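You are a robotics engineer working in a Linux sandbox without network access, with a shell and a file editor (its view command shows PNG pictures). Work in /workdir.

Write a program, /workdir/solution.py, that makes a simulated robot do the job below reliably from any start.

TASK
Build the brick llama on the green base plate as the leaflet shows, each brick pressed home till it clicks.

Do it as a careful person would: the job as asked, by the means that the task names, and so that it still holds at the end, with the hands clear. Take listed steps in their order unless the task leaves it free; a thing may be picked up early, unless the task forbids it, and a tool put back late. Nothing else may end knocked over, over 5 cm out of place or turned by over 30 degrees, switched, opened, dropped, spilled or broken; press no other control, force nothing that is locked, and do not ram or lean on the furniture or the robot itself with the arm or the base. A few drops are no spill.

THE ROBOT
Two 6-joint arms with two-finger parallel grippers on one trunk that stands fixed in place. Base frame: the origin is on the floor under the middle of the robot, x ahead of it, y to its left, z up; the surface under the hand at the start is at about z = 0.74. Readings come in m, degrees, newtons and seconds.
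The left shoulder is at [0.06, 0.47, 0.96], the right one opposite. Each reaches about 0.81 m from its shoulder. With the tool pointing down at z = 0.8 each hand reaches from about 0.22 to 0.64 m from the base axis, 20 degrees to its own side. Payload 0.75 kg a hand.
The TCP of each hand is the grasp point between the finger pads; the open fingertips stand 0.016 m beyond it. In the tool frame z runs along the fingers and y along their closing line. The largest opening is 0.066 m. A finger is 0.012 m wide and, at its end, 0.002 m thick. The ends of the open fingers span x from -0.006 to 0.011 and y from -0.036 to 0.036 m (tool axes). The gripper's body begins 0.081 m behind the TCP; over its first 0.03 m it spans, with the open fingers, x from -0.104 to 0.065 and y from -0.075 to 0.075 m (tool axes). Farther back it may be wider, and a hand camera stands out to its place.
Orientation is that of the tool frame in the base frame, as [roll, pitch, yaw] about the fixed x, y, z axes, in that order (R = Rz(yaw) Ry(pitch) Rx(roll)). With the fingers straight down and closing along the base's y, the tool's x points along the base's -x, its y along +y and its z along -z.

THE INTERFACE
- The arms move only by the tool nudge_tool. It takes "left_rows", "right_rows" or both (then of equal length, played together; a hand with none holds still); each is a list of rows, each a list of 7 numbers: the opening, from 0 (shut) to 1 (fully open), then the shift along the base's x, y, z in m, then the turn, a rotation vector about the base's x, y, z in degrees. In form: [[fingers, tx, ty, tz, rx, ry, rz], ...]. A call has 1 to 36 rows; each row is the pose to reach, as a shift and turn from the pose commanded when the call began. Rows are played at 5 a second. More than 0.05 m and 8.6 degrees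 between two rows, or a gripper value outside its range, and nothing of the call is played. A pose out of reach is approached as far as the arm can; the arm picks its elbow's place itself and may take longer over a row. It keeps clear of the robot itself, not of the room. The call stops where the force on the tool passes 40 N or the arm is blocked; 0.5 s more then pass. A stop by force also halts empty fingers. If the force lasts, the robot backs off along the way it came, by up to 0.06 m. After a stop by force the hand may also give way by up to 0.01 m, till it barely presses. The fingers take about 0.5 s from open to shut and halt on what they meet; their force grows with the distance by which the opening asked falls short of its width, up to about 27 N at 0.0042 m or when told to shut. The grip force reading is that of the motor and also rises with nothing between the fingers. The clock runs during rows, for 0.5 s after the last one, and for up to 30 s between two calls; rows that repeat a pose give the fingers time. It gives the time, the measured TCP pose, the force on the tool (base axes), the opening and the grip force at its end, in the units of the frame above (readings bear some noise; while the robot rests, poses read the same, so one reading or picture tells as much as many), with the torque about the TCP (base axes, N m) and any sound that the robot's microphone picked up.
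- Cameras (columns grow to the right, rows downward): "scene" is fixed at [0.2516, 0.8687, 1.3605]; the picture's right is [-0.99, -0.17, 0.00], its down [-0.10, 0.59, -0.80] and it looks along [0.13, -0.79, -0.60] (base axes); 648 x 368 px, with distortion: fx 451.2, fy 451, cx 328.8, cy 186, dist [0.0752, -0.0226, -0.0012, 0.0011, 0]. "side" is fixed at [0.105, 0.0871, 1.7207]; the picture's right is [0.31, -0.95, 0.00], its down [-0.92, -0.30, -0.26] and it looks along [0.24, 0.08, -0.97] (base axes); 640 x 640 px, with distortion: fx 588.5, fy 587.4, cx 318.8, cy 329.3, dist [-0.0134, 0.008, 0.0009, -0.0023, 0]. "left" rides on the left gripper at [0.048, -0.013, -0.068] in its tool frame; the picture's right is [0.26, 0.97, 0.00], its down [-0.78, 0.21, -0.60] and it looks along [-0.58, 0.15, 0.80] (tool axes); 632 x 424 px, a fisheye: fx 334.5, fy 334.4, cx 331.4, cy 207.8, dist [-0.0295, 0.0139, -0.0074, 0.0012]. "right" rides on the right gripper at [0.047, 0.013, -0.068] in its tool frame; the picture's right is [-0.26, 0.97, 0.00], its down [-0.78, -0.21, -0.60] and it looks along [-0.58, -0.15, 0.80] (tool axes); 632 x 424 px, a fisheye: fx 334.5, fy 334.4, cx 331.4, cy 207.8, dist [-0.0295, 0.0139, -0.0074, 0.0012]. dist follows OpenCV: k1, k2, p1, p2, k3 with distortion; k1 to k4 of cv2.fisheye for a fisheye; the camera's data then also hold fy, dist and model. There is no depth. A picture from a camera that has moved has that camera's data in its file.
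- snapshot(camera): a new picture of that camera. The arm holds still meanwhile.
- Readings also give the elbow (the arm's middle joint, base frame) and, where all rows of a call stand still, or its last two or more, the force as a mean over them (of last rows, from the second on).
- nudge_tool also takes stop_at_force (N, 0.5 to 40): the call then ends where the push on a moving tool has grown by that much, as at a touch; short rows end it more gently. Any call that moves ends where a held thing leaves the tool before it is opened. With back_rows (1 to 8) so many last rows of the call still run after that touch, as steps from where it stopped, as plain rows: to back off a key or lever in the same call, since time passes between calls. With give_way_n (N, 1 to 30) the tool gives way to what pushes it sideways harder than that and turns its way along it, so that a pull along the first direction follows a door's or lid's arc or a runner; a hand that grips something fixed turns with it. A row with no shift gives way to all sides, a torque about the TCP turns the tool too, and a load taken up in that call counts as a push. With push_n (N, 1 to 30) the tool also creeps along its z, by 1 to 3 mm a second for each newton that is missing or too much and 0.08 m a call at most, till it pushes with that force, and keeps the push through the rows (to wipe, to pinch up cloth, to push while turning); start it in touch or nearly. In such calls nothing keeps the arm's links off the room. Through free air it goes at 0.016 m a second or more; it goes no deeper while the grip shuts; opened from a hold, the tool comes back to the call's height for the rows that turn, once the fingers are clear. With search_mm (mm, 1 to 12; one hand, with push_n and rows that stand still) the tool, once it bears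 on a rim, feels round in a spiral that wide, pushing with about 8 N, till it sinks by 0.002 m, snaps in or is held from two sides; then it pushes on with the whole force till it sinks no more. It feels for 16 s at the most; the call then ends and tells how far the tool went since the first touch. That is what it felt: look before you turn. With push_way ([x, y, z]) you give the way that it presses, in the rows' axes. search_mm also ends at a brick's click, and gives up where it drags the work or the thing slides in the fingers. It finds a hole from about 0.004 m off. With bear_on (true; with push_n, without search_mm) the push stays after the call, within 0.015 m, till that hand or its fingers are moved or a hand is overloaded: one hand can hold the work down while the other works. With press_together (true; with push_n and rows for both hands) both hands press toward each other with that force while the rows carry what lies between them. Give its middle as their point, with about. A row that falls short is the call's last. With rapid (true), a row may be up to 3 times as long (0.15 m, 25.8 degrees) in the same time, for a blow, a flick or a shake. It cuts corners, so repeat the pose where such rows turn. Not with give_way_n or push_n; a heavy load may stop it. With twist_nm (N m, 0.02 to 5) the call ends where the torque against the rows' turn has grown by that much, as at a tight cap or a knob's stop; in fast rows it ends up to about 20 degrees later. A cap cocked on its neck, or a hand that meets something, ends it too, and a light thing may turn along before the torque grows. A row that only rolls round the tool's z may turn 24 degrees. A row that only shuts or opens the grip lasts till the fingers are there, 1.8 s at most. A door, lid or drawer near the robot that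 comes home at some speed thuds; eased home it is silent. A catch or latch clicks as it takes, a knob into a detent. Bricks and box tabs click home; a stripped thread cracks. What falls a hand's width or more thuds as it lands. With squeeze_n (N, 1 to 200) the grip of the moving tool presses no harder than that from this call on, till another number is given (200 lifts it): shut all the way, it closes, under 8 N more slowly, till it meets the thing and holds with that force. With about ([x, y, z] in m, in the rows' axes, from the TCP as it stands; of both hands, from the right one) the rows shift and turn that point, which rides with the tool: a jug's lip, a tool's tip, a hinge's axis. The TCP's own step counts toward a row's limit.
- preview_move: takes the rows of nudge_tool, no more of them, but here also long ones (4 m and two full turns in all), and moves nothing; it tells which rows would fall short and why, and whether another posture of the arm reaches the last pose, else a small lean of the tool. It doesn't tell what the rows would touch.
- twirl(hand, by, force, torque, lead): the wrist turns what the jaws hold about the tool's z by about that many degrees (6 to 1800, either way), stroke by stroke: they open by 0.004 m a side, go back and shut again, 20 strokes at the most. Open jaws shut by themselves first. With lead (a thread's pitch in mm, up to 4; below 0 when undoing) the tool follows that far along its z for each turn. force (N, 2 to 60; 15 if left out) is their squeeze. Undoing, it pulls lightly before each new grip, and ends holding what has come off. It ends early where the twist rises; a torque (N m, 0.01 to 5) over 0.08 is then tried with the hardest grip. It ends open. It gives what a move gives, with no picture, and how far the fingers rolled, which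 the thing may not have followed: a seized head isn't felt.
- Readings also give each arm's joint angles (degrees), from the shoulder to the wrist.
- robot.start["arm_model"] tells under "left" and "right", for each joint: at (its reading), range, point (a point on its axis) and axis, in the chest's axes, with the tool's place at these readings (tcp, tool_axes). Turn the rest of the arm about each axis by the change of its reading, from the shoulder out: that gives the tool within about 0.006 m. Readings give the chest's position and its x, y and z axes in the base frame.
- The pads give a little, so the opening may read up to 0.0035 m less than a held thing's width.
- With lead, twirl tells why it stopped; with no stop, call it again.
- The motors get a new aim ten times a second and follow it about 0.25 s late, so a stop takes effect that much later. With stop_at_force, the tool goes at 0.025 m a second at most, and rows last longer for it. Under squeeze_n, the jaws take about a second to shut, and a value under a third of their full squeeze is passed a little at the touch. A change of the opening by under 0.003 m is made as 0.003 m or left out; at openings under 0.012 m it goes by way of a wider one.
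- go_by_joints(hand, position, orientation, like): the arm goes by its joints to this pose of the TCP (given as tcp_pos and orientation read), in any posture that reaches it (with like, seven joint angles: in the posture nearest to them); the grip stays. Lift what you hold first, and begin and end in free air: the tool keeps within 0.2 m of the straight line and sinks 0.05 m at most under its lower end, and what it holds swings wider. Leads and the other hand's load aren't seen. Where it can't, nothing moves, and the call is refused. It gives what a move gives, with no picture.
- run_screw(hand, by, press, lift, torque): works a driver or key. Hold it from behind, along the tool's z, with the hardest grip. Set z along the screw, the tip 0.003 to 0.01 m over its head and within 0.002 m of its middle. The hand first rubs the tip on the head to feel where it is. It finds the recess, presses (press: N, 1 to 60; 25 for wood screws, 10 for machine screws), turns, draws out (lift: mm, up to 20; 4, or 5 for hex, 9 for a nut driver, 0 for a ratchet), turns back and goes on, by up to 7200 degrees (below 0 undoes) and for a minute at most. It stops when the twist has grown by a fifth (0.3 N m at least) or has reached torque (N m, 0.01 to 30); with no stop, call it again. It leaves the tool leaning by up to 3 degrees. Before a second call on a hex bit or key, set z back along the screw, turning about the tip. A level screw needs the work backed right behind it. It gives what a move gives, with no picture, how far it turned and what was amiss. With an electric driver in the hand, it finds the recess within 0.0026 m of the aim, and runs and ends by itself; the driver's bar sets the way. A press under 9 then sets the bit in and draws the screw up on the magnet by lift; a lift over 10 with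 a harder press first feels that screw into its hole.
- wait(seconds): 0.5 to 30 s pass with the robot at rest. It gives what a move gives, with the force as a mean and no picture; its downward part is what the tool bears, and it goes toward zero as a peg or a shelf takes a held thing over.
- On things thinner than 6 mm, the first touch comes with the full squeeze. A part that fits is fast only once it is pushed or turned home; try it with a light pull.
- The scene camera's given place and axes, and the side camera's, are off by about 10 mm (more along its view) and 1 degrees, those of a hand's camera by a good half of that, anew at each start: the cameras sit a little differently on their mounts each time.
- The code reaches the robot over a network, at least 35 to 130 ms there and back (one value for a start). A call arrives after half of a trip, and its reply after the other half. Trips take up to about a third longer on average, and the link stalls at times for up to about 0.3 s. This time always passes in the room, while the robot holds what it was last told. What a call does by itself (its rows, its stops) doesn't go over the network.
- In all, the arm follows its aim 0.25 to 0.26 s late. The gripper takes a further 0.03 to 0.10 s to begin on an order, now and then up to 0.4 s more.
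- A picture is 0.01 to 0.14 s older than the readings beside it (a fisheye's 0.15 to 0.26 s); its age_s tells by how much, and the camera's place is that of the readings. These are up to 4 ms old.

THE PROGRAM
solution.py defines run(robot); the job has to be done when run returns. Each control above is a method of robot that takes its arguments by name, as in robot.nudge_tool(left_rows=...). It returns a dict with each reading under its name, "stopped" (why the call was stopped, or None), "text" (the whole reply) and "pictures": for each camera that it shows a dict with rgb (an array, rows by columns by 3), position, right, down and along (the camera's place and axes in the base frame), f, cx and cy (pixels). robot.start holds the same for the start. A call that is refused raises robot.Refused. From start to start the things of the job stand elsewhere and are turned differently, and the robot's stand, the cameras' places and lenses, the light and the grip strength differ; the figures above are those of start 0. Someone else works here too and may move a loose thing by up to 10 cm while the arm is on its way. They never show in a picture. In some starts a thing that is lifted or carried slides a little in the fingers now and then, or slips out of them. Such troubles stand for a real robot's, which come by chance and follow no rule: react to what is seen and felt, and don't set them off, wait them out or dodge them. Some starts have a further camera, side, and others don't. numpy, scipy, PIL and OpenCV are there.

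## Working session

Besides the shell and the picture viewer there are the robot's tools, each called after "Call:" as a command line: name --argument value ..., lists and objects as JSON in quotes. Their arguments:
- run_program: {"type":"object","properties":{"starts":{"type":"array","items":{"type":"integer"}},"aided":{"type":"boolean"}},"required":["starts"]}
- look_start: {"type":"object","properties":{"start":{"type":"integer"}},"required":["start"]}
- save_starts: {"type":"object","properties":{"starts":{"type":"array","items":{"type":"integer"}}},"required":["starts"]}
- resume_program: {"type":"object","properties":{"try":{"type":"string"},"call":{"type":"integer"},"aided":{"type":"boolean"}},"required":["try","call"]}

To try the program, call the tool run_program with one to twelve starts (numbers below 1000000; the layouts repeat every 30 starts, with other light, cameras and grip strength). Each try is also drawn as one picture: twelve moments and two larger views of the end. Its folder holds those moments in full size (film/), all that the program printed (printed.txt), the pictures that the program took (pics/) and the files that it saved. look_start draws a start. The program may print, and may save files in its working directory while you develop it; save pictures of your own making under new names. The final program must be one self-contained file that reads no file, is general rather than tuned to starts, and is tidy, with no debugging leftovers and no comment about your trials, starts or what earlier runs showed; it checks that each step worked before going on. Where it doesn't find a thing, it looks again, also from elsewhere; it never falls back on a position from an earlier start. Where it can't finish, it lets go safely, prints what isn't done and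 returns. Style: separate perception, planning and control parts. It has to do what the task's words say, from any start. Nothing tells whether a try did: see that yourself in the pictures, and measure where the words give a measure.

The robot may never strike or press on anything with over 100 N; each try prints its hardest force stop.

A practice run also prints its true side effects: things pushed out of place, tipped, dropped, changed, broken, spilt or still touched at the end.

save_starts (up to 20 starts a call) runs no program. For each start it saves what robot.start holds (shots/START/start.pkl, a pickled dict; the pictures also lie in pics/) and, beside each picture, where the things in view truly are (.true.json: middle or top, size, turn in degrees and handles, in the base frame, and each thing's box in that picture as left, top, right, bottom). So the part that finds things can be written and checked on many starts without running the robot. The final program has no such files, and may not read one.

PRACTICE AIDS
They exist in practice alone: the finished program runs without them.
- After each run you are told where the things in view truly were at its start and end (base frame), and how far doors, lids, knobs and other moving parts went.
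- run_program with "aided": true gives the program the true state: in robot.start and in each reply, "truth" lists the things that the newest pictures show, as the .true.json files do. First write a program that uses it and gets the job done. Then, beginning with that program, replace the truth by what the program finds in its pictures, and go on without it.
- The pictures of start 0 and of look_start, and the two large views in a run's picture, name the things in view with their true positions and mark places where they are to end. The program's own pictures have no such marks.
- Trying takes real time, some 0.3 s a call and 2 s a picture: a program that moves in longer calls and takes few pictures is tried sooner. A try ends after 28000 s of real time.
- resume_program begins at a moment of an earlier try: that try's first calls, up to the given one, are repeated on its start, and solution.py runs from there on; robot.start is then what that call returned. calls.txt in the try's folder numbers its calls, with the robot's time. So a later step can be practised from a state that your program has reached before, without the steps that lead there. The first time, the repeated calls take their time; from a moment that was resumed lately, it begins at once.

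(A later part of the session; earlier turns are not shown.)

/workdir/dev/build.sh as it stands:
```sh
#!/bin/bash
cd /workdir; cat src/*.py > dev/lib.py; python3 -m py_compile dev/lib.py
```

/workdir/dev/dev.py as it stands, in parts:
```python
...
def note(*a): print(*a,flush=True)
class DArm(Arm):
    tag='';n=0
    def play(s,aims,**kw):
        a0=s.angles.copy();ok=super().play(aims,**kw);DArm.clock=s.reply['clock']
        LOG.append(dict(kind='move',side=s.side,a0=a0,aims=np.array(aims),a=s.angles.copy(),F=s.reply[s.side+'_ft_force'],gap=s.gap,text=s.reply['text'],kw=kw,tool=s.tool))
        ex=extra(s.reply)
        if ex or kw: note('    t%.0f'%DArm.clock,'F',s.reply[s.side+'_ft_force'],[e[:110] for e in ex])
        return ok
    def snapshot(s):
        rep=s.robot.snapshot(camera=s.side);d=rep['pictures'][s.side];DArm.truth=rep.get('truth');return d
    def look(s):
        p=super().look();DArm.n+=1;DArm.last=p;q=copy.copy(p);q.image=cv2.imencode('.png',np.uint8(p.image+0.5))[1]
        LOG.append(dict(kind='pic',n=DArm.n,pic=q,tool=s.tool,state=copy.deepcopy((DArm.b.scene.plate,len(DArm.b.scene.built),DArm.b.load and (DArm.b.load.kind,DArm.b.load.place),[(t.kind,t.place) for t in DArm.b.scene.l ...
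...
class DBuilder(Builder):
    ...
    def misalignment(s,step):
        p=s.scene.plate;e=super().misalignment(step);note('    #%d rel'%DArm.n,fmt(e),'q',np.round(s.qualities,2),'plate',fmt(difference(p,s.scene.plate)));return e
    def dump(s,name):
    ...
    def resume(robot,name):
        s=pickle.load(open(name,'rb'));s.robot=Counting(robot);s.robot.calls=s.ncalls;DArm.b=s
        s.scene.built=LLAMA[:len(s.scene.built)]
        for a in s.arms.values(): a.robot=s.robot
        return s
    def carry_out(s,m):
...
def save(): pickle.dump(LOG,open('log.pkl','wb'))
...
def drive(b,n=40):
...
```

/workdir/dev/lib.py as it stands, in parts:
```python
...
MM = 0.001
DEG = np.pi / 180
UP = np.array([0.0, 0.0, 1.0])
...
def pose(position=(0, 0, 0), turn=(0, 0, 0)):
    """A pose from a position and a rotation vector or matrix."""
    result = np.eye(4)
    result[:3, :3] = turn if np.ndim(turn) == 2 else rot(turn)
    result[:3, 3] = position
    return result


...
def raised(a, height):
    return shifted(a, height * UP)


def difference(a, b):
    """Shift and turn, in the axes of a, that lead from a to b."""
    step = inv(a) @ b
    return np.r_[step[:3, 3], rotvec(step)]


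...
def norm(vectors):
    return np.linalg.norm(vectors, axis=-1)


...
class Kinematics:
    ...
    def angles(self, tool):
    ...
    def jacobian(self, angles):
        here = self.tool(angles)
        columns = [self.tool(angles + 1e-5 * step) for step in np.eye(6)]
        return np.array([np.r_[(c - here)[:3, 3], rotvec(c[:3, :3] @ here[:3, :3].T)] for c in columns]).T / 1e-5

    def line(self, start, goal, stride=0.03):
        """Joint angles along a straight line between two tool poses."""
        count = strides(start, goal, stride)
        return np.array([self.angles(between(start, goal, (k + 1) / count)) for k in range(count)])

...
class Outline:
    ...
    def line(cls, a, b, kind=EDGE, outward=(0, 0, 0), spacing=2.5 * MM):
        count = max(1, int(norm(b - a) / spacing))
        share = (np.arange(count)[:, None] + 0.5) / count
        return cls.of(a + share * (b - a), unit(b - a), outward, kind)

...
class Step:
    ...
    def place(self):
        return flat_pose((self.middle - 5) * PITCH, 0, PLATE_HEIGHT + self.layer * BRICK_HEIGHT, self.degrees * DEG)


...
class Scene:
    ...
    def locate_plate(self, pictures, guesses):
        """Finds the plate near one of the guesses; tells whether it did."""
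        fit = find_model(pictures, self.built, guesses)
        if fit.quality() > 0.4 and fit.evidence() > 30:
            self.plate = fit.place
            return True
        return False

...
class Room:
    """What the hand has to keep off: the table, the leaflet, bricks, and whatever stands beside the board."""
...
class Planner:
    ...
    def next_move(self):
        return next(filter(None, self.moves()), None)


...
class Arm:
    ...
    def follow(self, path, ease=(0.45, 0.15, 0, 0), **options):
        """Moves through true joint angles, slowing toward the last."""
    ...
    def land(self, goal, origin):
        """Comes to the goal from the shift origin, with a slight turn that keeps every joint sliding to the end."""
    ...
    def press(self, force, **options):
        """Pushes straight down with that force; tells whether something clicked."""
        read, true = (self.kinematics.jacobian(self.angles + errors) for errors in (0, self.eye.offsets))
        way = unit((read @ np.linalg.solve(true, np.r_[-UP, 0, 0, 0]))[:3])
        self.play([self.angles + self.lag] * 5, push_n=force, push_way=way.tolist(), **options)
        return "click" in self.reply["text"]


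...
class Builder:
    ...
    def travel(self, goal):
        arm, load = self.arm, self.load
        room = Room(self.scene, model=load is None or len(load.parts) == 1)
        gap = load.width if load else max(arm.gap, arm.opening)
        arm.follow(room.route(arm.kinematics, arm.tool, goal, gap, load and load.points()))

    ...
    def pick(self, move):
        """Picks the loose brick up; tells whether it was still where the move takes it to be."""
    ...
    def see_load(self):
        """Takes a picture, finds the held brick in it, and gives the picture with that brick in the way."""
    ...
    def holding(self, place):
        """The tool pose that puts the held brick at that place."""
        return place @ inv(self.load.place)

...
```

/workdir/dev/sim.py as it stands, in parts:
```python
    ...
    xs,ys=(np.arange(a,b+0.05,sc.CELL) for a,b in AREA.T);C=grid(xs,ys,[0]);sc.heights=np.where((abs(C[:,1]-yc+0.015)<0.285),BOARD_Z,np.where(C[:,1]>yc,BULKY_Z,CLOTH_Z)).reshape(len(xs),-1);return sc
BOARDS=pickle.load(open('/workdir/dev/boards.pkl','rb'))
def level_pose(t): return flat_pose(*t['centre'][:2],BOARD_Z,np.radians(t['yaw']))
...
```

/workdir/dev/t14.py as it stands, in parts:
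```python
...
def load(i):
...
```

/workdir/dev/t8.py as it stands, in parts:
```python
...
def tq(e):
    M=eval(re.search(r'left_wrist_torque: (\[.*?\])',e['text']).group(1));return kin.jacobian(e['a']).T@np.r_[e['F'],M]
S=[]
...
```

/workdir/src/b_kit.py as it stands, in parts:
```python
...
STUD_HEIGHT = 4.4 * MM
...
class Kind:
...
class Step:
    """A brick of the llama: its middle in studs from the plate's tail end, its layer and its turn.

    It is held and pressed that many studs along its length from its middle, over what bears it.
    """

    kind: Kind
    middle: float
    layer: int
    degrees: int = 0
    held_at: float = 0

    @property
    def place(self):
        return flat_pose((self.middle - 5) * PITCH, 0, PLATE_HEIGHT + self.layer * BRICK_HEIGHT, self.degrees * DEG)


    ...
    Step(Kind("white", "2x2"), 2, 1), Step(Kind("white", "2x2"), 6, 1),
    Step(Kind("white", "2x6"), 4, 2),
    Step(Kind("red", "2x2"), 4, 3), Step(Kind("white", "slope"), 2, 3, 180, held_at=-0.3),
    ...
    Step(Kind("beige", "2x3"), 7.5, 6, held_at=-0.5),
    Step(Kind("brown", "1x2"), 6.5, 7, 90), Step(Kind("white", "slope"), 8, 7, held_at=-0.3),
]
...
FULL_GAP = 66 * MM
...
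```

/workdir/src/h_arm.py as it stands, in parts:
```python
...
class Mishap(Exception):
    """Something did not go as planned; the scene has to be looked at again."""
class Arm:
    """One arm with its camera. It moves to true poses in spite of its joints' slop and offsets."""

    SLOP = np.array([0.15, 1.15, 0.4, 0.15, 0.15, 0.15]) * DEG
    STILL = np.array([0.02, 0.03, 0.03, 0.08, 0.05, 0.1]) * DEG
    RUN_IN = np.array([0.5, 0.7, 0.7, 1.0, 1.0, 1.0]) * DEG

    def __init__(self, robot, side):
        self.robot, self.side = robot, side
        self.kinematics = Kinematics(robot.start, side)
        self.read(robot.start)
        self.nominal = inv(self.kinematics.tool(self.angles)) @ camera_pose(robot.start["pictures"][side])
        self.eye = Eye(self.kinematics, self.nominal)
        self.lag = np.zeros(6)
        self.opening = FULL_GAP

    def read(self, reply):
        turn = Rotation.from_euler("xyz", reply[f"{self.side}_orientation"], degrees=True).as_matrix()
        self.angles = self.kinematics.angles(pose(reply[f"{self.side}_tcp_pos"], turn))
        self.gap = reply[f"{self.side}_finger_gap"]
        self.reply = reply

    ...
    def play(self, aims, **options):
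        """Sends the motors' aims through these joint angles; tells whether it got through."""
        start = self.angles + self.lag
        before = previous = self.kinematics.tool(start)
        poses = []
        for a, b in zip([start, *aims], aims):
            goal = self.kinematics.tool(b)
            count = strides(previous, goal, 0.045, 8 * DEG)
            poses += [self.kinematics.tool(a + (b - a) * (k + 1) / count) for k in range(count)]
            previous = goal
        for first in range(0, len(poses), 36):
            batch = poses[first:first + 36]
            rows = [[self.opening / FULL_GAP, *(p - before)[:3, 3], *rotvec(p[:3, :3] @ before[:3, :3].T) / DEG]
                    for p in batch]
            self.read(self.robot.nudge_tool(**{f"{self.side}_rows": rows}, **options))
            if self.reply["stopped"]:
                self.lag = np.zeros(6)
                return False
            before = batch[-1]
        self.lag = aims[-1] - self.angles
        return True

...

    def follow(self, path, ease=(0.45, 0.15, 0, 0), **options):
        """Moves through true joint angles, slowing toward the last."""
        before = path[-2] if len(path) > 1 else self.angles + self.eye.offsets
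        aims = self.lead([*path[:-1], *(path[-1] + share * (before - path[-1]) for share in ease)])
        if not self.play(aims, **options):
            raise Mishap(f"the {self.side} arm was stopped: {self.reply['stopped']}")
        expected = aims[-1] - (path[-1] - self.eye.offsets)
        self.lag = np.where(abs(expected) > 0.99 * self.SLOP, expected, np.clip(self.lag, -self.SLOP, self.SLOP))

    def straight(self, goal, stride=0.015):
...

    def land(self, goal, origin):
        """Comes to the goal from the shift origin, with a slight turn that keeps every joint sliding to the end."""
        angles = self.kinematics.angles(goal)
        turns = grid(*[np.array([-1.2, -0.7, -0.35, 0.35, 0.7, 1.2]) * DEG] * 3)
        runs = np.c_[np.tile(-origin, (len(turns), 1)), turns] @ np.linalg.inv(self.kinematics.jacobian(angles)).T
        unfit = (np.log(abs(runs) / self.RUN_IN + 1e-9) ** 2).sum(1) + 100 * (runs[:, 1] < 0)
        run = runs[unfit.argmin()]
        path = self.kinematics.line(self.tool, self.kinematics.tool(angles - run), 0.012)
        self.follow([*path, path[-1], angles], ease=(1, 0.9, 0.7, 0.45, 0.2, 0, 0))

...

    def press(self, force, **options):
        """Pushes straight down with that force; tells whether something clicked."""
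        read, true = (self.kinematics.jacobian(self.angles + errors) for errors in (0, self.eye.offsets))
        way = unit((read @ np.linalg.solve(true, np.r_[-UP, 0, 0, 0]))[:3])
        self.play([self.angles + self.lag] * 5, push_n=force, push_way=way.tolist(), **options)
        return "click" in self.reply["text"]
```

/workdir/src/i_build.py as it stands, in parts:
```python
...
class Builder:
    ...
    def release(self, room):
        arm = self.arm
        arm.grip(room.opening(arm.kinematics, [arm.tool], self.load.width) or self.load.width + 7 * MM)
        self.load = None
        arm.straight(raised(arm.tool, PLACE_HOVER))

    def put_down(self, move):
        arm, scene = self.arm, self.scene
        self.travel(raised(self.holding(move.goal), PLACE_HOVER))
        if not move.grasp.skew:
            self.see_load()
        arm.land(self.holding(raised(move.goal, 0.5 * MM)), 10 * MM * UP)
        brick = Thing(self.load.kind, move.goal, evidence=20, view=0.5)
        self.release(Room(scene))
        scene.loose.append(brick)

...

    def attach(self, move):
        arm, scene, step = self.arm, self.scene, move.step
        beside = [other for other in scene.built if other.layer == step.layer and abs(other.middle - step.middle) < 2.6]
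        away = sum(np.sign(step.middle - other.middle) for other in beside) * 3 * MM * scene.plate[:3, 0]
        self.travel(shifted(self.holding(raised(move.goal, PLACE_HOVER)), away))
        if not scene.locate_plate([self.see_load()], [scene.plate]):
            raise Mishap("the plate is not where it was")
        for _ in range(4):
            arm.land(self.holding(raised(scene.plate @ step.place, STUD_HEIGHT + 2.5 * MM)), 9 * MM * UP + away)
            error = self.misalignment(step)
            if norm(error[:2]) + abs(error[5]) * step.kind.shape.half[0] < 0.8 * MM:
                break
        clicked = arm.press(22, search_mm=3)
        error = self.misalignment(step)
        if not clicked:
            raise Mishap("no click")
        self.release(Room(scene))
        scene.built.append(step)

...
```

```bash
cd /workdir
cat > solution.py <<'E'
import sys; sys.path.insert(0,'/workdir/dev')
from dev import *
KQ=np.array([5.3,5.3,5.3,2,2,2])/DEG
def push(arm,F,rows=4):
    J=arm.kinematics.jacobian(arm.angles+arm.eye.offsets);tau=J.T@np.r_[0,0,-F,0,0,0]
    lag=tau/KQ+np.array([0,0.9,0.35,0,0,0])*DEG*np.sign(tau)
    a=arm.angles.copy();l0=arm.lag.copy()
    arm.play([a+l0+(lag-l0)*k/rows for k in range(1,rows+1)]+[a+lag]*3)
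    r=arm.reply;w=np.r_[r[arm.side+'_mean force'],r[arm.side+'_wrist_torque']]
    note('  push',F,'F',w,'tau',-J.T@w,'lag',arm.lag/DEG,'moved',J@(arm.angles-a)*np.repeat([1e3,1/DEG],3))
    return 'click' in r['text']
def run(robot):
    b=DBuilder.resume(robot,'/workdir/runs/014_start0/state_089.pkl')
    m=b.planner.next_move();b.use(m.side);b.pick(m);arm,scene,step=b.arm,b.scene,m.step
    b.travel(b.holding(raised(m.goal,PLACE_HOVER)));scene.locate_plate([b.see_load()],[scene.plate])
    for d in (3.5,2.5,2,1.5,1,0.5,0):
        note('d',d)
        arm.land(b.holding(raised(scene.plate@step.place@pose((0,d*MM,0)),STUD_HEIGHT-0.5*MM)),9*MM*UP)
        b.misalignment(step)
        c=False
        for F in (6,12,20):
            c=push(arm,F);b.misalignment(step)
            if c: break
        if c: break
        arm.follow(arm.kinematics.line(arm.tool,raised(arm.tool,8*MM)))
    save()
E
```

```text
(no output)
```

Call:
resume_program --try "014_start0" --call 89

```text
start 0: the program ran to its end; ended at 329 s after 70 calls; force stops 0; side effects: llama is still touched; picture: runs/015_start0/film.png
truly, at the start (base frame, m): green base plate middle [0.509, 0.143, 0.751], turned 171.0 degrees; brown two-by-two brick middle [0.399, 0.068, 0.758], turned -172.0 degrees; brown two-by-two brick middle [0.36, 0.121, 0.758], turned 7.0 degrees; white two-by-two brick middle [0.282, -0.053, 0.758], turned 20.0 degrees; white two-by-two brick middle [0.461, -0.059, 0.758], turned -169.0 degrees; white two-by-six brick middle [0.484, 0.274, 0.758], turned 88.0 degrees; white two-by-two sloped brick middle [0.341, 0.238, 0.758], turned -89.0 degrees; red two-by-two brick middle [0.568, 0.225, 0.758], turned -22.0 degrees; white two-by-three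 brick middle [0.566, -0.081, 0.758], turned 69.0 degrees; yellow round brick middle [0.287, 0.06, 0.758], turned -114.0 degrees; pink two-by-two brick middle [0.331, 0.294, 0.758], turned 152.0 degrees; white two-by-two brick middle [0.431, 0.406, 0.756], turned 171.0 degrees; beige two-by-three brick middle [0.567, 0.008, 0.758], turned 119.0 degrees; white two-by-two sloped brick middle [0.273, 0.419, 0.752], turned 176.0 degrees; brown one-by-two brick middle [0.413, 0.325, 0.758], turned -163.0 degrees; folded teal t-shirt middle [0.455, -0.24, 0.771], turned -89.0 degrees
truly, at the end (base frame, m): green base plate middle [0.513, 0.14, 0.751], turned 171.0 degrees; brown two-by-two brick middle [0.561, 0.132, 0.764], turned -99.0 degrees; brown two-by-two brick middle [0.498, 0.142, 0.764], turned 81.0 degrees; white two-by-two brick middle [0.498, 0.142, 0.783], turned 81.0 degrees; white two-by-two brick middle [0.461, -0.059, 0.758], turned -169.0 degrees; white two-by-six brick middle [0.527, 0.138, 0.812], turned 171.0 degrees; white two-by-two sloped brick middle [0.341, 0.238, 0.758], turned -89.0 degrees; red two-by-two brick middle [0.568, 0.225, 0.758], turned -23.0 degrees; white two-by-three brick middle [0.566, -0.081, 0.758], turned 69.0 degrees; yellow round brick middle [0.287, 0.06, 0.758], turned -114.0 degrees; pink two-by-two brick middle [0.331, 0.294, 0.758], turned 152.0 degrees; white two-by-two brick middle [0.561, 0.132, 0.783], turned 81.0 degrees; beige two-by-three brick middle [0.567, 0.008, 0.758], turned 119.0 degrees; white two-by-two sloped brick middle [0.273, 0.419, 0.752], turned 176.0 degrees; brown one-by-two brick middle [0.413, 0.325, 0.758], turned -164.0 degrees; blue play board middle [0.565, 0.15, 0.743], turned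 -90.0 degrees
lag [ 0.01  2.45  0.54 -0.29  0.78  0.15] moved [-0.07  0.13 -0.1  -0.15 -0.28 -0.  ]
    #21 rel   1.72   0.34   4.87  -1.25  -0.59  -0.07 q [0.6  0.73] plate   0.11   0.06  -0.09   0.44  -0.14   0.12
  push 20 F [ 9.17 -7.24 19.3  -0.14  0.14  0.08] tau [ 0.23 12.76  9.59 -0.45  2.92  0.11] lag [ 0.06  3.23  1.23 -0.53  0.61  0.24] moved [-0.19  0.22 -0.02  0.06 -0.22  0.04]
    #22 rel   1.65   0.39   4.76  -1.57  -0.55  -0.06 q [0.6  0.72] plate   0.29  -0.07   0.14   0.22  -0.04   0.02
d 0.5
    #23 rel   2.05  -2.32   5.67  -0.34   0.19   0.22 q [0.63 0.69] plate   0.11   0.17   0.03  -0.11  -0.07   0.11
  push 6 F [ 4.46 -3.25 11.73 -0.04  0.31  0.05] tau [-0.01  7.3   5.2  -0.17  1.31  0.06] lag [-0.11  1.5   0.59  0.21  0.44 -0.14] moved [ 0.33 -0.   -1.08 -0.28  0.05  0.03]
    #24 rel   2.33  -2.57   4.63   0.09  -0.56   0.34 q [0.62 0.74] plate  -0.31   0.15   0.04  -0.18  -0.08  -0.01
  push 12 F [ 2.7  -1.86 14.14 -0.21  0.09  0.02] tau [-0.05  8.66  5.57 -0.21  1.25  0.07] lag [-0.04  2.25  0.98 -0.05  0.33 -0.09] moved [ 0.01  0.1   0.01 -0.1   0.02 -0.02]
    #25 rel   2.46  -2.63   4.59   0.29  -0.54   0.41 q [0.62 0.73] plate  -0.13  -0.08   0.07  -0.08  -0.00  -0.12
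  push 20 F [ 5.66 -4.43 19.48 -0.2   0.22  0.04] tau [ 0.15 12.18  8.36 -0.27  2.12  0.09] lag [-0.09  3.09  1.48 -0.02  0.44 -0.02] moved [-0.09  0.29 -0.28 -0.17  0.14  0.15]
    #26 rel   2.39  -2.71   4.30   1.07  -0.54   0.38 q [0.64 0.74] plate   0.31  -0.05   0.14  -0.10  -0.07   0.15
d 0
    #27 rel   3.42  -1.98   4.84  -0.08  -0.49  -0.06 q [0.64 0.67] plate  -0.27   0.06  -0.09   0.17   0.02  -0.16
  push 6 F [ 4.13 -3.04 12.7  -0.28 -0.23 -0.03] tau [ 0.08  8.38  5.95 -0.37  1.83  0.04] lag [ 0.03  1.67  0.4  -0.22  0.57  0.25] moved [ 0.23 -0.17 -0.11 -0.15 -0.27  0.09]
    #28 rel   2.89  -1.72   4.57  -0.05  -0.52  -0.23 q [0.63 0.69] plate   0.24   0.10   0.20   0.13  -0.02   0.27
  push 12 F [ 2.27 -2.09 15.21 -0.08  0.13  0.04] tau [ 0.18  9.14  5.73 -0.26  1.13  0.06] lag [ 0.09  2.34  0.75 -0.48  0.47  0.5 ] moved [-0.4   0.23 -0.13  0.06 -0.21  0.24]
    #29 rel   3.34  -1.75   4.49  -0.22  -0.55   0.22 q [0.63 0.67] plate  -0.13  -0.17  -0.02   0.04   0.09  -0.20
  push 20 F [ 8.82 -6.45 19.64 -0.22  0.25 -0.09] tau [ 0.17 12.76  9.54 -0.47  2.85 -0.03] lag [-0.01  3.33  0.96 -0.36  1.03  0.31] moved [-0.16  0.33 -0.2  -0.24 -0.26  0.17]
    #30 rel   3.34  -1.77   4.27   0.31  -0.48   0.18 q [0.64 0.67] plate   0.24  -0.05   0.15   0.01  -0.07   0.16
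```

```bash
cd /workdir && cut -c1-190 runs/015_start0/printed.txt | head -40
```

```text
d 3.5
    #3 rel   1.60   1.79   4.64   0.12  -0.40  -0.13 q [0.61 0.75] plate   0.05  -0.25  -0.53  -0.07   0.10   0.27
  push 6 F [ 0.7  -0.46 11.35 -0.08 -0.18  0.02] tau [-0.04  6.91  3.94 -0.25  0.59  0.03] lag [ 0.    1.58  0.56 -0.08  0.39  0.14] moved [ 0.41 -0.28 -0.4  -0.13 -0.18  0.1 ]
    #4 rel   1.13   1.97   4.41   0.28  -0.15   0.00 q [0.61 0.76] plate  -0.30   0.02  -0.24  -0.06   0.17  -0.04
  push 12 F [-1.13  0.55 14.96 -0.21 -0.11 -0.02] tau [ 0.14  8.75  4.52 -0.12  0.3   0.01] lag [-0.04  2.46  0.55 -0.03  0.66 -0.03] moved [ 0.03  0.11 -0.09 -0.23 -0.16 -0.01]
    #5 rel   1.17   1.90   4.55   0.54  -0.34   0.12 q [0.62 0.76] plate  -0.17  -0.02  -0.23  -0.06   0.13  -0.10
  push 20 F [ 5.68 -4.35 22.21 -0.09  0.17  0.06] tau [ 0.07 13.84  8.84 -0.23  1.84  0.07] lag [-0.02  3.34  1.01 -0.18  0.73 -0.07] moved [-0.07  0.21 -0.1  -0.14 -0.18 -0.1 ]
    #6 rel   1.17   1.82   4.67   0.76  -0.35  -0.07 q [0.62 0.75] plate   0.05  -0.11  -0.19  -0.09   0.02   0.08
d 2.5
    #7 rel   0.56   2.17   5.28   0.27   0.02  -0.17 q [0.61 0.78] plate   0.26   0.08   0.46  -0.06   0.13   0.01
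  push 6 F [ 5.7  -4.2  12.37  0.06  0.32  0.05] tau [-0.    7.89  5.57 -0.16  1.41  0.04] lag [ 0.    1.54  0.51 -0.11  0.38 -0.04] moved [ 0.11  0.01 -1.11 -0.02 -0.1  -0.09]
    #8 rel   0.64   2.07   4.52   0.30  -0.48  -0.16 q [0.6  0.76] plate  -0.16  -0.00  -0.35  -0.06   0.08  -0.11
  push 12 F [ 6.18 -5.19 15.23 -0.08  0.15  0.01] tau [ 0.34  9.92  6.97 -0.14  1.9   0.02] lag [ 0.01  2.33  0.84 -0.18  0.34  0.06] moved [-0.09  0.11 -0.   -0.02 -0.1   0.01]
    #9 rel   0.76   2.08   4.82   0.35  -0.63  -0.08 q [0.6  0.76] plate  -0.12  -0.14  -0.31  -0.05   0.10  -0.04
  push 20 F [ 8.97 -7.45 20.54 -0.09  0.22  0.03] tau [ 0.44 13.46  9.6  -0.2   2.7   0.04] lag [-0.02  3.46  0.79 -0.19  0.97  0.04] moved [-0.16  0.21  0.01 -0.25 -0.26 -0.01]
    #10 rel   0.85   1.93   4.91   0.61  -0.64  -0.16 q [0.61 0.77] plate  -0.05   0.05  -0.06  -0.03   0.09   0.08
d 2
    #11 rel   1.07   0.09   5.58  -0.04  -0.35  -0.26 q [0.59 0.73] plate   0.01   0.43   0.08  -0.04   0.08   0.05
  push 6 F [ 3.36 -2.5   9.05 -0.04  0.13 -0.06] tau [ 0.1   5.76  3.95 -0.16  0.99 -0.05] lag [ 0.05  1.79  0.1  -0.32  0.78  0.24] moved [ 0.13  0.14 -0.52 -0.07 -0.39  0.03]
    #12 rel   0.84   0.31   4.83  -0.01  -0.71  -0.33 q [0.6  0.76] plate   0.17  -0.37   0.26  -0.04  -0.01   0.07
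  push 12 F [ 6.06 -4.63 16.03  0.04  0.3   0.01] tau [ 0.13 10.11  6.96 -0.29  1.68 -0.  ] lag [-0.03  2.5   0.44 -0.13  0.85  0.04] moved [ 0.04  0.12 -0.19 -0.25 -0.26 -0.02]
    #13 rel   0.79   0.26   4.69   0.26  -0.86  -0.24 q [0.61 0.76] plate  -0.02  -0.02   0.01  -0.04   0.04  -0.08
  push 20 F [ 3.94 -2.92 18.74 -0.26 -0.1   0.  ] tau [ 0.05 11.8   7.55 -0.34  1.73  0.05] lag [ 0.02  3.57  0.54 -0.37  1.3   0.3 ] moved [-0.24  0.23 -0.01 -0.28 -0.45  0.1 ]
    #14 rel   0.93   0.15   4.76   0.61  -0.77  -0.21 q [0.63 0.77] plate   0.05  -0.01  -0.01  -0.07  -0.01   0.04
d 1.5
    #15 rel   1.08   0.74   7.46  -0.17   0.06   0.05 q [0.62 0.79] plate   0.39   0.17  -0.05  -0.04   0.07   0.06
  push 6 F [-0.12  0.17  6.38 -0.1   0.16 -0.02] tau [-0.02  3.61  1.89 -0.02  0.1   0.  ] lag [-0.01  1.39  0.64 -0.18  0.05  0.05] moved [-0.41  0.9  -2.02  0.23  0.16  0.04]
    #16 rel   2.14  -0.04   5.26  -0.33  -0.29   0.16 q [0.61 0.71] plate  -0.38  -0.10   0.20  -0.02   0.03  -0.06
  push 12 F [ 1.9  -0.95 12.5  -0.18 -0.11  0.  ] tau [-0.2   7.72  4.74 -0.37  0.97  0.04] lag [-0.02  2.24  0.92 -0.17  0.28  0.01] moved [-0.1  0.3 -0.4  0.  -0.   0. ]
    #17 rel   2.32  -0.16   4.87  -0.40  -0.88   0.25 q [0.6  0.69] plate   0.05  -0.15   0.00   0.03   0.05  -0.10
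  push 20 F [ 3.3  -2.58 17.81 -0.33 -0.11  0.03] tau [ 0.07 11.18  7.12 -0.34  1.64  0.1 ] lag [-0.    3.27  1.12 -0.31  0.73  0.07] moved [-0.08  0.11 -0.1  -0.13 -0.18 -0.01]
    #18 rel   2.46  -0.21   4.88  -0.20  -0.88   0.27 q [0.61 0.69] plate  -0.08  -0.02  -0.07  -0.04   0.00   0.02
d 1
    #19 rel   1.01  -0.03   6.55   0.00   0.02  -0.36 q [0.61 0.66] plate   0.43   0.05  -0.23   0.03   0.00   0.14
  push 6 F [ 5.64 -4.18  8.71  0.03  0.28  0.06] tau [ 0.    5.77  4.6  -0.19  1.42  0.05] lag [ 0.01  1.59  0.27 -0.29  0.52  0.19] moved [-0.28  0.72 -1.72  0.08 -0.12  0.04]
    #20 rel   1.66   0.03   4.79  -0.91  -0.70  -0.00 q [0.6  0.69] plate   0.02  -0.14   0.11   0.77  -0.09  -0.30
  push 12 F [ 3.43 -3.08 13.77 -0.14  0.02  0.01] tau [ 0.28  8.67  5.8  -0.26  1.43  0.04] lag [ 0.01  2.45  0.54 -0.29  0.78  0.15] moved [-0.07  0.13 -0.1  -0.15 -0.28 -0.  ]
    #21 rel   1.72   0.34   4.87  -1.25  -0.59  -0.07 q [0.6  0.73] plate   0.11   0.06  -0.09   0.44  -0.14   0.12
  push 20 F [ 9.17 -7.24 19.3  -0.14  0.14  0.08] tau [ 0.23 12.76  9.59 -0.45  2.92  0.11] lag [ 0.06  3.23  1.23 -0.53  0.61  0.24] moved [-0.19  0.22 -0.02  0.06 -0.22  0.04]
    #22 rel   1.65   0.39   4.76  -1.57  -0.55  -0.06 q [0.6  0.72] plate   0.29  -0.07   0.14   0.22  -0.04   0.02
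```

```bash
cd /workdir && cat > dev/t21.py <<'E'
from dev import *
for r in sys.argv[1:]:
  L=pickle.load(open(r+'/log.pkl','rb'));prev=None
  for i,e in enumerate(L):
    if e['kind']!='move': continue
    A=e['aims']
    if len(A)>=9:
        d=A[-1]-A[-6];s1=(A[-3]-A[-4])/(d+1e-12)
        if np.allclose(s1,0.25/0.9,atol=1e-3):
            goal=A[-1]-Arm.SLOP*np.sign(d)
            print(i,'run',d/0.9/DEG,'first',np.sign(A[0]-e['a0']).astype(int),'err',(e['a']-goal)/DEG,'Fz %.0f'%e['F'][2])
E
python3 dev/t21.py runs/014_start0 runs/015_start0; sed -n 20,40p runs/014_start0/calls.txt | cut -c1-100
```

```text
19 run [-0.36  0.76  0.37  1.06 -1.26 -1.13] first [ 1  1  1 -1 -1  1] err [-0.02 -0.41  0.73 -0.2  -0.37  0.19] Fz 2
21 run [ 0.5   0.72  0.42 -1.46 -1.33  1.4 ] first [-1  1 -1  1  1 -1] err [-0.2  -0.    0.16  0.37 -0.13 -0.67] Fz 1
23 run [ 0.5   0.71  0.43 -1.46 -1.33  1.39] first [-1 -1 -1  1  1 -1] err [-0.06 -0.16  0.21  0.2  -0.15  0.11] Fz 2
37 run [ 0.33  0.68  0.47 -1.09 -1.48  1.29] first [ 1  1  1 -1 -1 -1] err [-0.01 -0.12  0.47 -0.36 -0.3   0.2 ] Fz 2
39 run [ 0.33  0.67  0.48 -1.07 -1.48  1.27] first [-1 -1 -1  1  1 -1] err [-0.23  0.21 -0.45  0.67  0.47 -0.67] Fz 3
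47 run [ 0.46  2.1  -0.52 -1.34 -1.03  1.15] first [ 1  1  1 -1 -1  1] err [-0.02 -0.13  0.27 -0.05 -0.17  0.03] Fz 3
52 run [ 0.33  0.58  0.64 -1.05 -1.55  1.2 ] first [-1  1  1  1 -1 -1] err [ 0.08 -0.21  0.37 -0.23  0.03  0.21] Fz 2
54 run [ 0.33  0.58  0.64 -1.05 -1.56  1.19] first [-1 -1 -1  1  1 -1] err [-0.07  0.13 -0.11  0.39  0.16 -0.1 ] Fz 2
56 run [ 0.33  0.58  0.65 -1.04 -1.55  1.19] first [-1 -1 -1  1  1 -1] err [ 0.    0.   -0.01 -0.19  0.02  0.1 ] Fz 1
58 run [ 0.33  0.58  0.64 -1.03 -1.56  1.18] first [-1 -1 -1  1  1 -1] err [-0.02 -0.08  0.05  0.11 -0.14  0.12] Fz 2
66 run [-0.44  0.98  0.43  1.3  -1.57 -1.17] first [-1  1  1 -1 -1  1] err [ 0.05 -0.59  1.61 -0.21 -0.85  0.47] Fz 2
67 run [-0.44  0.98  0.43  1.3  -1.57 -1.17] first [ 1 -1 -1 -1  1  1] err [-0.01 -0.27  0.24  0.15 -0.41 -0.29] Fz 2
72 run [-0.35  0.64  0.56  1.04 -1.35 -1.05] first [ 1  1  1 -1 -1  1] err [ 0.19 -0.55  0.46 -0.27  0.14  0.64] Fz 2
74 run [-0.35  0.64  0.56  1.04 -1.35 -1.05] first [ 1 -1 -1 -1  1  1] err [-0.15 -0.22  0.58  0.23 -0.71 -0.62] Fz 2
88 run [-0.36  0.61  0.69  1.2  -1.32 -1.18] first [ 1  1  1 -1 -1  1] err [ 0.14  0.23  0.1  -0.06 -0.07  0.21] Fz 3
90 run [-0.36  0.61  0.69  1.19 -1.33 -1.18] first [ 1 -1 -1 -1  1  1] err [-0.06  0.03 -0.37  0.    0.37 -0.09] Fz 2
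2 run [-0.42  1.78 -0.67  0.66 -0.67 -1.12] first [-1  1  1  1 -1  1] err [-0.12 -0.07 -0.03 -0.26  0.19  0.25] Fz 3
16 run [-0.36  0.64  0.64  1.22 -1.28 -1.21] first [ 1 -1 -1  1  1  1] err [-0.01 -0.61  0.82 -0.08 -0.46  0.13] Fz 3
25 run [-0.36  0.67  0.59  1.26 -1.24 -1.27] first [ 1 -1  1  1 -1  1] err [ 0.12 -0.41  0.4  -0.21  0.15  0.43] Fz 1
43 run [-0.37  0.74  0.51  1.38 -1.17 -1.41] first [ 1 -1  1 -1 -1  1] err [ 0.03 -0.6   0.67 -0.1  -0.06  0.26] Fz 1
20 66.6 s snapshot
21 100.3 s nudge_tool
22 100.4 s snapshot
23 103.7 s nudge_tool
24 106.5 s nudge_tool
25 108.2 s nudge_tool
26 110.2 s nudge_tool
27 114.2 s nudge_tool
28 114.2 s snapshot
29 117.2 s nudge_tool
30 117.2 s snapshot
31 120.2 s nudge_tool
32 120.2 s snapshot
33 123.1 s nudge_tool
34 123.2 s snapshot
35 127.7 s nudge_tool
36 127.7 s snapshot
37 129.2 s nudge_tool
38 131.2 s nudge_tool
39 135.4 s nudge_tool
40 135.4 s snapshot
```

```bash
cd /workdir && cat > solution.py <<'E'
import sys; sys.path.insert(0,'/workdir/dev')
from dev import *
KQ=np.array([5.3,4.3,8,2,2,2])/DEG
def push(arm,F,rows=4):
    J=arm.kinematics.jacobian(arm.angles+arm.eye.offsets);tau=J.T@np.r_[0,0,-F,0,0,0]
    lag=tau/KQ+np.array([0,0.8,0.2,0,0,0])*DEG*np.sign(tau)
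    a=arm.angles.copy();l0=arm.lag.copy()
    Arm.play(arm,[a+l0+(lag-l0)*k/rows for k in range(1,rows+1)]+[a+lag]*3)
    r=arm.reply;w=np.r_[r[arm.side+'_mean force']]
    note('  push',F,'F',w,'lag',arm.lag/DEG,'moved',(J@(arm.angles-a))[:3]*1e3,'click' in r['text'])
    return 'click' in r['text']
def run(robot):
    b=DBuilder.resume(robot,'/workdir/runs/014_start0/state_089.pkl')
    m=b.planner.next_move();b.use(m.side);b.pick(m);arm,scene,step=b.arm,b.scene,m.step
    b.travel(b.holding(raised(m.goal,PLACE_HOVER)));scene.locate_plate([b.see_load()],[scene.plate])
    for k in range(24):
        arm.land(b.holding(raised(scene.plate@step.place,STUD_HEIGHT-1.5*MM)),9*MM*UP)
        e=b.misalignment(step)
        if k>=14 and norm(e[:2]-[-0.4*MM,0.1*MM])<0.6*MM:
            for F in (8,12,16,20,25,30):
                c=push(arm,F);b.misalignment(step)
                if c: break
            if c: break
    save()
E
```

```text
(no output)
```

Call:
resume_program --try "014_start0" --call 89

```text
start 0: the program ran to its end; ended at 306 s after 47 calls; force stops 0; side effects: llama is still touched; picture: runs/016_start0/film.png
truly, at the start (base frame, m): green base plate middle [0.509, 0.143, 0.751], turned 171.0 degrees; brown two-by-two brick middle [0.399, 0.068, 0.758], turned -172.0 degrees; brown two-by-two brick middle [0.36, 0.121, 0.758], turned 7.0 degrees; white two-by-two brick middle [0.282, -0.053, 0.758], turned 20.0 degrees; white two-by-two brick middle [0.461, -0.059, 0.758], turned -169.0 degrees; white two-by-six brick middle [0.484, 0.274, 0.758], turned 88.0 degrees; white two-by-two sloped brick middle [0.341, 0.238, 0.758], turned -89.0 degrees; red two-by-two brick middle [0.568, 0.225, 0.758], turned -22.0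 degrees; white two-by-three brick middle [0.566, -0.081, 0.758], turned 69.0 degrees; yellow round brick middle [0.287, 0.06, 0.758], turned -114.0 degrees; pink two-by-two brick middle [0.331, 0.294, 0.758], turned 152.0 degrees; white two-by-two brick middle [0.431, 0.406, 0.756], turned 171.0 degrees; beige two-by-three brick middle [0.567, 0.008, 0.758], turned 119.0 degrees; white two-by-two sloped brick middle [0.273, 0.419, 0.752], turned 176.0 degrees; brown one-by-two brick middle [0.413, 0.325, 0.758], turned -163.0 degrees; folded teal t-shirt middle [0.455, -0.24, 0.771], turned -89.0 degrees
truly, at the end (base frame, m): green base plate middle [0.509, 0.136, 0.751], turned 170.0 degrees; brown two-by-two brick middle [0.556, 0.128, 0.764], turned -100.0 degrees; brown two-by-two brick middle [0.493, 0.139, 0.764], turned 80.0 degrees; white two-by-two brick middle [0.493, 0.139, 0.783], turned 80.0 degrees; white two-by-two brick middle [0.461, -0.059, 0.758], turned -169.0 degrees; white two-by-six brick middle [0.525, 0.134, 0.803], turned 170.0 degrees; white two-by-two sloped brick middle [0.341, 0.238, 0.758], turned -89.0 degrees; red two-by-two brick middle [0.568, 0.225, 0.758], turned -23.0 degrees; white two-by-three brick middle [0.566, -0.081, 0.758], turned 69.0 degrees; yellow round brick middle [0.287, 0.06, 0.758], turned -114.0 degrees; pink two-by-two brick middle [0.331, 0.294, 0.758], turned 152.0 degrees; white two-by-two brick middle [0.556, 0.128, 0.783], turned 80.0 degrees; beige two-by-three brick middle [0.567, 0.008, 0.758], turned 119.0 degrees; white two-by-two sloped brick middle [0.273, 0.419, 0.752], turned 176.0 degrees; brown one-by-two brick middle [0.413, 0.325, 0.758], turned -164.0 degrees; blue play board middle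 [0.565, 0.15, 0.743], turned -90.0 degrees
 -0.02   0.14
    #6 rel  -0.13  -0.44   3.27  -0.02  -0.26   0.07 q [0.59 0.69] plate   1.10   0.77  -0.30   0.01  -0.01  -0.55
    #7 rel  -0.16  -0.40   2.57   0.01  -0.12   0.05 q [0.59 0.67] plate   0.49   0.30  -0.31  -0.04  -0.01  -0.03
    #8 rel  -0.10  -0.47   2.55   0.05  -0.15   0.10 q [0.59 0.68] plate   0.27   0.16  -0.01  -0.00   0.06  -0.01
    #9 rel  -0.08  -0.31   3.04  -0.05  -0.25  -0.10 q [0.59 0.7 ] plate   0.36  -0.04  -0.13  -0.02   0.10   0.31
    #10 rel  -0.15  -0.35   2.86  -0.21  -0.35  -0.04 q [0.58 0.72] plate  -0.71   0.60  -0.02   0.15   0.04  -0.33
    #11 rel  -0.19  -0.37   2.86   0.03  -0.49  -0.04 q [0.58 0.69] plate   0.18   0.09   0.06   0.01   0.12   0.26
    #12 rel  -0.18  -0.28   2.98  -0.31  -0.47  -0.04 q [0.59 0.67] plate   0.52   0.11  -0.27   0.07   0.08  -0.27
    #13 rel  -0.12  -0.36   2.94  -0.13  -0.34  -0.11 q [0.59 0.69] plate  -0.28   0.43   0.78   0.08   0.22   0.45
    #14 rel  -0.26  -0.31   3.06  -0.17  -0.78   0.06 q [0.59 0.68] plate   1.44   0.02  -1.10  -0.00  -0.05  -0.54
    #15 rel  -0.25  -0.32   3.09   0.17  -0.83  -0.02 q [0.6  0.71] plate  -0.26   1.02   0.29   0.25   0.02   0.22
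    #16 rel  -0.16  -0.10   3.14  -0.11  -0.62  -0.08 q [0.61 0.69] plate  -0.69  -0.71   0.01  -0.05   0.07  -0.07
    #17 rel  -0.23  -0.26   3.12   0.14  -0.80  -0.07 q [0.6 0.7] plate   1.48   1.24  -0.16  -0.17  -0.04   0.19
  push 8 F [-5.21  4.29  7.07] lag [ 0.    1.84  0.58 -0.08  0.12 -0.  ] moved [ 0.1 -0.1 -0. ] False
    #18 rel  -0.21  -0.33   3.07   0.17  -0.79  -0.08 q [0.6  0.72] plate  -0.04   0.13   0.09  -0.03  -0.07   0.02
  push 12 F [-1.09  0.74 12.93] lag [-0.06  2.4   0.72  0.05  0.17 -0.16] moved [0.   0.09 0.01] False
    #19 rel  -0.26  -0.42   3.04   0.39  -0.89  -0.07 q [0.61 0.69] plate   0.03  -0.05   0.02  -0.10   0.05  -0.04
  push 16 F [ 3.8  -2.97 18.1 ] lag [ 0.    3.    0.71 -0.24  0.46  0.05] moved [ 0.11  0.11 -0.1 ] False
    #20 rel  -0.21  -0.30   3.00   0.23  -0.79  -0.03 q [0.61 0.73] plate  -0.18  -0.12  -0.05   0.16   0.01  -0.03
  push 20 F [ 3.93 -3.1  19.52] lag [-0.04  3.43  0.93 -0.12  0.56 -0.07] moved [ 0.11  0.   -0.89] False
    #21 rel  -0.23  -0.35   2.03   0.41  -0.85  -0.10 q [0.6  0.69] plate  -0.11   0.02   0.07  -0.09   0.04   0.05
  push 25 F [ 2.97 -2.07 21.26] lag [ 0.    4.08  0.97 -0.3   0.78  0.07] moved [-0.29  0.21 -1.9 ] True
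    #22 rel  -0.21  -0.39   0.43   0.71  -0.63  -0.09 q [0.6 0.7] plate   0.22  -0.13  -0.24  -0.13   0.04   0.04
```

```bash
cd /workdir && cut -c1-120 runs/016_start0/printed.txt | head -14; python3 dev/t21.py runs/016_start0 | sed 's/first.*err/err/' | tail -16
```

```text
    #3 rel   0.08  -0.81   3.44   0.24  -0.05  -0.04 q [0.6  0.73] plate   0.24  -0.34   0.18  -0.01   0.06   0.09
    #4 rel  -0.09  -0.49   2.76   0.11  -0.18   0.19 q [0.59 0.67] plate   1.83   0.22  -0.08   0.00  -0.06  -0.22
    #5 rel  -0.03  -0.44   2.97  -0.40   0.24   0.12 q [0.59 0.68] plate  -1.48  -0.33   0.02   0.12  -0.02   0.14
    #6 rel  -0.13  -0.44   3.27  -0.02  -0.26   0.07 q [0.59 0.69] plate   1.10   0.77  -0.30   0.01  -0.01  -0.55
    #7 rel  -0.16  -0.40   2.57   0.01  -0.12   0.05 q [0.59 0.67] plate   0.49   0.30  -0.31  -0.04  -0.01  -0.03
    #8 rel  -0.10  -0.47   2.55   0.05  -0.15   0.10 q [0.59 0.68] plate   0.27   0.16  -0.01  -0.00   0.06  -0.01
    #9 rel  -0.08  -0.31   3.04  -0.05  -0.25  -0.10 q [0.59 0.7 ] plate   0.36  -0.04  -0.13  -0.02   0.10   0.31
    #10 rel  -0.15  -0.35   2.86  -0.21  -0.35  -0.04 q [0.58 0.72] plate  -0.71   0.60  -0.02   0.15   0.04  -0.33
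    #11 rel  -0.19  -0.37   2.86   0.03  -0.49  -0.04 q [0.58 0.69] plate   0.18   0.09   0.06   0.01   0.12   0.26
    #12 rel  -0.18  -0.28   2.98  -0.31  -0.47  -0.04 q [0.59 0.67] plate   0.52   0.11  -0.27   0.07   0.08  -0.27
    #13 rel  -0.12  -0.36   2.94  -0.13  -0.34  -0.11 q [0.59 0.69] plate  -0.28   0.43   0.78   0.08   0.22   0.45
    #14 rel  -0.26  -0.31   3.06  -0.17  -0.78   0.06 q [0.59 0.68] plate   1.44   0.02  -1.10  -0.00  -0.05  -0.54
    #15 rel  -0.25  -0.32   3.09   0.17  -0.83  -0.02 q [0.6  0.71] plate  -0.26   1.02   0.29   0.25   0.02   0.22
    #16 rel  -0.16  -0.10   3.14  -0.11  -0.62  -0.08 q [0.61 0.69] plate  -0.69  -0.71   0.01  -0.05   0.07  -0.07
2 run [-0.42  1.78 -0.67  0.66 -0.67 -1.12] err [-0.04 -0.09 -0.03 -0.39  0.14  0.81] Fz 2
7 run [-0.36  0.62  0.66  1.21 -1.32 -1.19] err [ 0.15 -0.31  0.43 -0.2  -0.16  0.09] Fz 3
9 run [-0.36  0.62  0.66  1.21 -1.32 -1.19] err [-0.01 -0.19  0.4  -0.15 -0.01  0.05] Fz 8
11 run [-0.36  0.63  0.65  1.21 -1.31 -1.2 ] err [ 0.    0.19 -0.35  0.41  0.12 -0.38] Fz 5
13 run [-0.36  0.62  0.66  1.21 -1.32 -1.19] err [-0.03  0.03 -0.1  -0.18  0.26  0.51] Fz 4
15 run [-0.36  0.63  0.65  1.21 -1.32 -1.19] err [-0.01  0.05  0.03  0.01 -0.01 -0.11] Fz 12
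17 run [-0.36  0.63  0.64  1.21 -1.31 -1.2 ] err [ 0.04 -0.13  0.34 -0.04 -0.32 -0.14] Fz 13
19 run [-0.36  0.64  0.64  1.22 -1.3  -1.21] err [ 0.   -0.05  0.08  0.05  0.05 -0.24] Fz 3
21 run [-0.37  0.65  0.62  1.23 -1.3  -1.22] err [-0.01  0.12 -0.2   0.08 -0.06  0.25] Fz 13
23 run [-0.37  0.65  0.62  1.25 -1.29 -1.24] err [ 0.06 -0.02  0.01 -0.09  0.03 -0.15] Fz 8
25 run [-0.37  0.66  0.6   1.26 -1.28 -1.26] err [-0.11 -0.06  0.17  0.29 -0.11  0.04] Fz 10
27 run [-0.37  0.68  0.58  1.29 -1.27 -1.29] err [-0.   -0.02 -0.14  0.06  0.18 -0.36] Fz 4
29 run [-0.37  0.68  0.58  1.3  -1.27 -1.3 ] err [-0.06 -0.06  0.32  0.06 -0.21  0.28] Fz 12
31 run [-0.37  0.71  0.54  1.34 -1.24 -1.35] err [ 0.17 -0.06  0.03 -0.51 -0.23  0.14] Fz 4
33 run [-0.38  0.72  0.53  1.38 -1.24 -1.39] err [ 0.03  0.1  -0.24  0.21  0.16  0.07] Fz 4
35 run [-0.38  0.74  0.51  1.41 -1.22 -1.42] err [-0.2  -0.18  0.37  0.21 -0.29 -0.47] Fz 6
```

```bash
cd /workdir
python3 - <<'E'
import pickle,sys
sys.path.insert(0,'/workdir/dev')
from dev import *
import re
p='/workdir/src/h_arm.py';s=open(p).read()
s=s.replace('''    RUN_IN = np.array([0.5, 0.7, 0.7, 1.0, 1.0, 1.0]) * DEG
''','''    RUN_IN = np.array([0.5, 0.7, 0.7, 1.0, 1.0, 1.0]) * DEG
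    DEAD_ZONE = np.array([0, 0.8, 0.2, 0, 0, 0]) * DEG
    STIFFNESS = np.array([5.3, 4.3, 9.0, 2.0, 2.0, 2.0]) / DEG
''')
s=s.replace('''        self.opening = FULL_GAP

''','''        self.opening = FULL_GAP
        self.clicks = 0

''')
s=s.replace('''            if self.reply["stopped"]:
''','''            self.clicks += "click" in self.reply["text"]
            if self.reply["stopped"]:
''')
s=s.replace('''    def follow(self, path, ease=(0.45, 0.15, 0, 0), **options):
        """Moves through true joint angles, slowing toward the last."""''','''    def follow(self, path, ease=(0.45, 0.15, 0, 0), touching=False):
        """Moves through true joint angles, slowing toward the last; in free air, that tells the motors' aims anew."""''')
s=s.replace('''        if not self.play(aims, **options):
            raise Mishap(f"the {self.side} arm was stopped: {self.reply['stopped']}")
        expected = aims[-1] - (path[-1] - self.eye.offsets)
        self.lag = np.where(abs(expected) > 0.99 * self.SLOP, expected, np.clip(self.lag, -self.SLOP, self.SLOP))
''','''        if not self.play(aims):
            raise Mishap(f"the {self.side} arm was stopped: {self.reply['stopped']}")
        if not touching:
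            expected = aims[-1] - (path[-1] - self.eye.offsets)
            self.lag = np.where(abs(expected) > 0.99 * self.SLOP, expected, np.clip(self.lag, -self.SLOP, self.SLOP))
''')
s=s.replace("def land(self, goal, origin):","def land(self, goal, origin, touching=False):").replace("ease=(1, 0.9, 0.7, 0.45, 0.2, 0, 0))","(1, 0.9, 0.7, 0.45, 0.2, 0, 0), touching)")
s=s[:s.index("    def press(")]+'''    def press(self, force, rows=5):
        """Winds each joint up by just what makes the tool bear straight down with that force."""
        torques = -force * self.kinematics.jacobian(self.angles + self.eye.offsets)[2]
        lag = torques / self.STIFFNESS + self.DEAD_ZONE * np.sign(torques)
        ramp = np.linspace(self.lag, lag, rows + 1)[1:]
        return self.play(self.angles + np.r_[ramp, [lag] * 2])
'''
open(p,'w').write(s)
p='/workdir/src/i_build.py';s=open(p).read()
a=s.index("        for _ in range(4):\n            arm.land(self.holding(raised(scene.plate @ step.place, STUD");b=s.index("        self.release(Room(scene))\n        scene.built.append")
s=s[:a]+'''        arm.clicks = 0
        for _ in range(10):
            for height in (STUD_HEIGHT + 3 * MM, 1.5 * MM):
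                goal = self.holding(raised(scene.plate @ step.place, height))
                arm.land(goal, 9 * MM * UP + away, touching=height < STUD_HEIGHT)
                error = self.misalignment(step)
            if norm(error[:2]) < 1.3 * MM and self.press_home(step):
                break
        else:
            raise Mishap("no click")
'''+s[b:]
s=s.replace('''    def attach(self, move):''','''    def press_home(self, step):
        """Presses the held brick down, harder while it is on the studs but silent; tells whether it is home."""
        arm, force = self.arm, 8 + 2.6 * step.studs
        while True:
            arm.press(force)
            height = self.misalignment(step)[2]
            force += 5
            home = arm.clicks and height < 1.2 * MM
            if home or height > 3.8 * MM or force > 37:
                arm.press(1, rows=3)
                return home

    def attach(self, move):''')
open(p,'w').write(s)
p='/workdir/src/b_kit.py';s=open(p).read()
s=s.replace('''    It is held and pressed that many studs along its length from its middle, over what bears it.
''','''    It is held that many studs along its length from its middle, over what bears it, and goes onto so many studs.
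''').replace('''    held_at: float = 0

''','''    held_at: float = 0
    studs: int = 4

''').replace('Step(Kind("white", "2x6"), 4, 2),','Step(Kind("white", "2x6"), 4, 2, studs=8),').replace('6.5, 7, 90)','6.5, 7, 90, studs=2)')
open(p,'w').write(s)
p='/workdir/dev/dev.py';s=open(p).read()
s=s.replace('''    def snapshot(s):''','''    def press(s,force,**kw):
        ok=super().press(force,**kw)
        if force>2: note('    press %.0f'%force,s.reply.get(s.side+'_mean force'),'gap',s.gap)
        return ok
    def snapshot(s):''').replace('''note('    t%.0f'%DArm.clock,'F',s.reply[s.side+'_ft_force'],[e[:110] for e in ex])''','''note('    t%.0f'%DArm.clock,[e[:110] for e in ex])''')
s=s.replace('''note('    #%d rel'%DArm.n,fmt(e),'q',np.round(s.qualities,2),'plate',fmt(difference(p,s.scene.plate)))''','''d=difference(p,s.scene.plate);note('  #%d'%DArm.n,f1(e),'q%.0f,%.0f'%tuple(np.array(s.qualities)*100),'pl',f1(d) if norm(d[:3])>1.2*MM or norm(d[3:])>0.6*DEG else '')''')
s=s.replace("class DArm(","def f1(d): return ' '.join('%.1f'%v for v in np.r_[d[:3]*1e3,d[3:]/DEG])\nclass DArm(",1)
s=s.replace("for a in s.arms.values(): a.robot=s.robot\n","for a in s.arms.values(): a.robot=s.robot;a.clicks=0\n")
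open(p,'w').write(s)
E
bash dev/build.sh; cat > solution.py <<'E'
import sys; sys.path.insert(0,'/workdir/dev')
from dev import *
def run(robot):
    b=DBuilder.resume(robot,'/workdir/runs/014_start0/state_089.pkl');drive(b)
E
```

```text
(no output)
```

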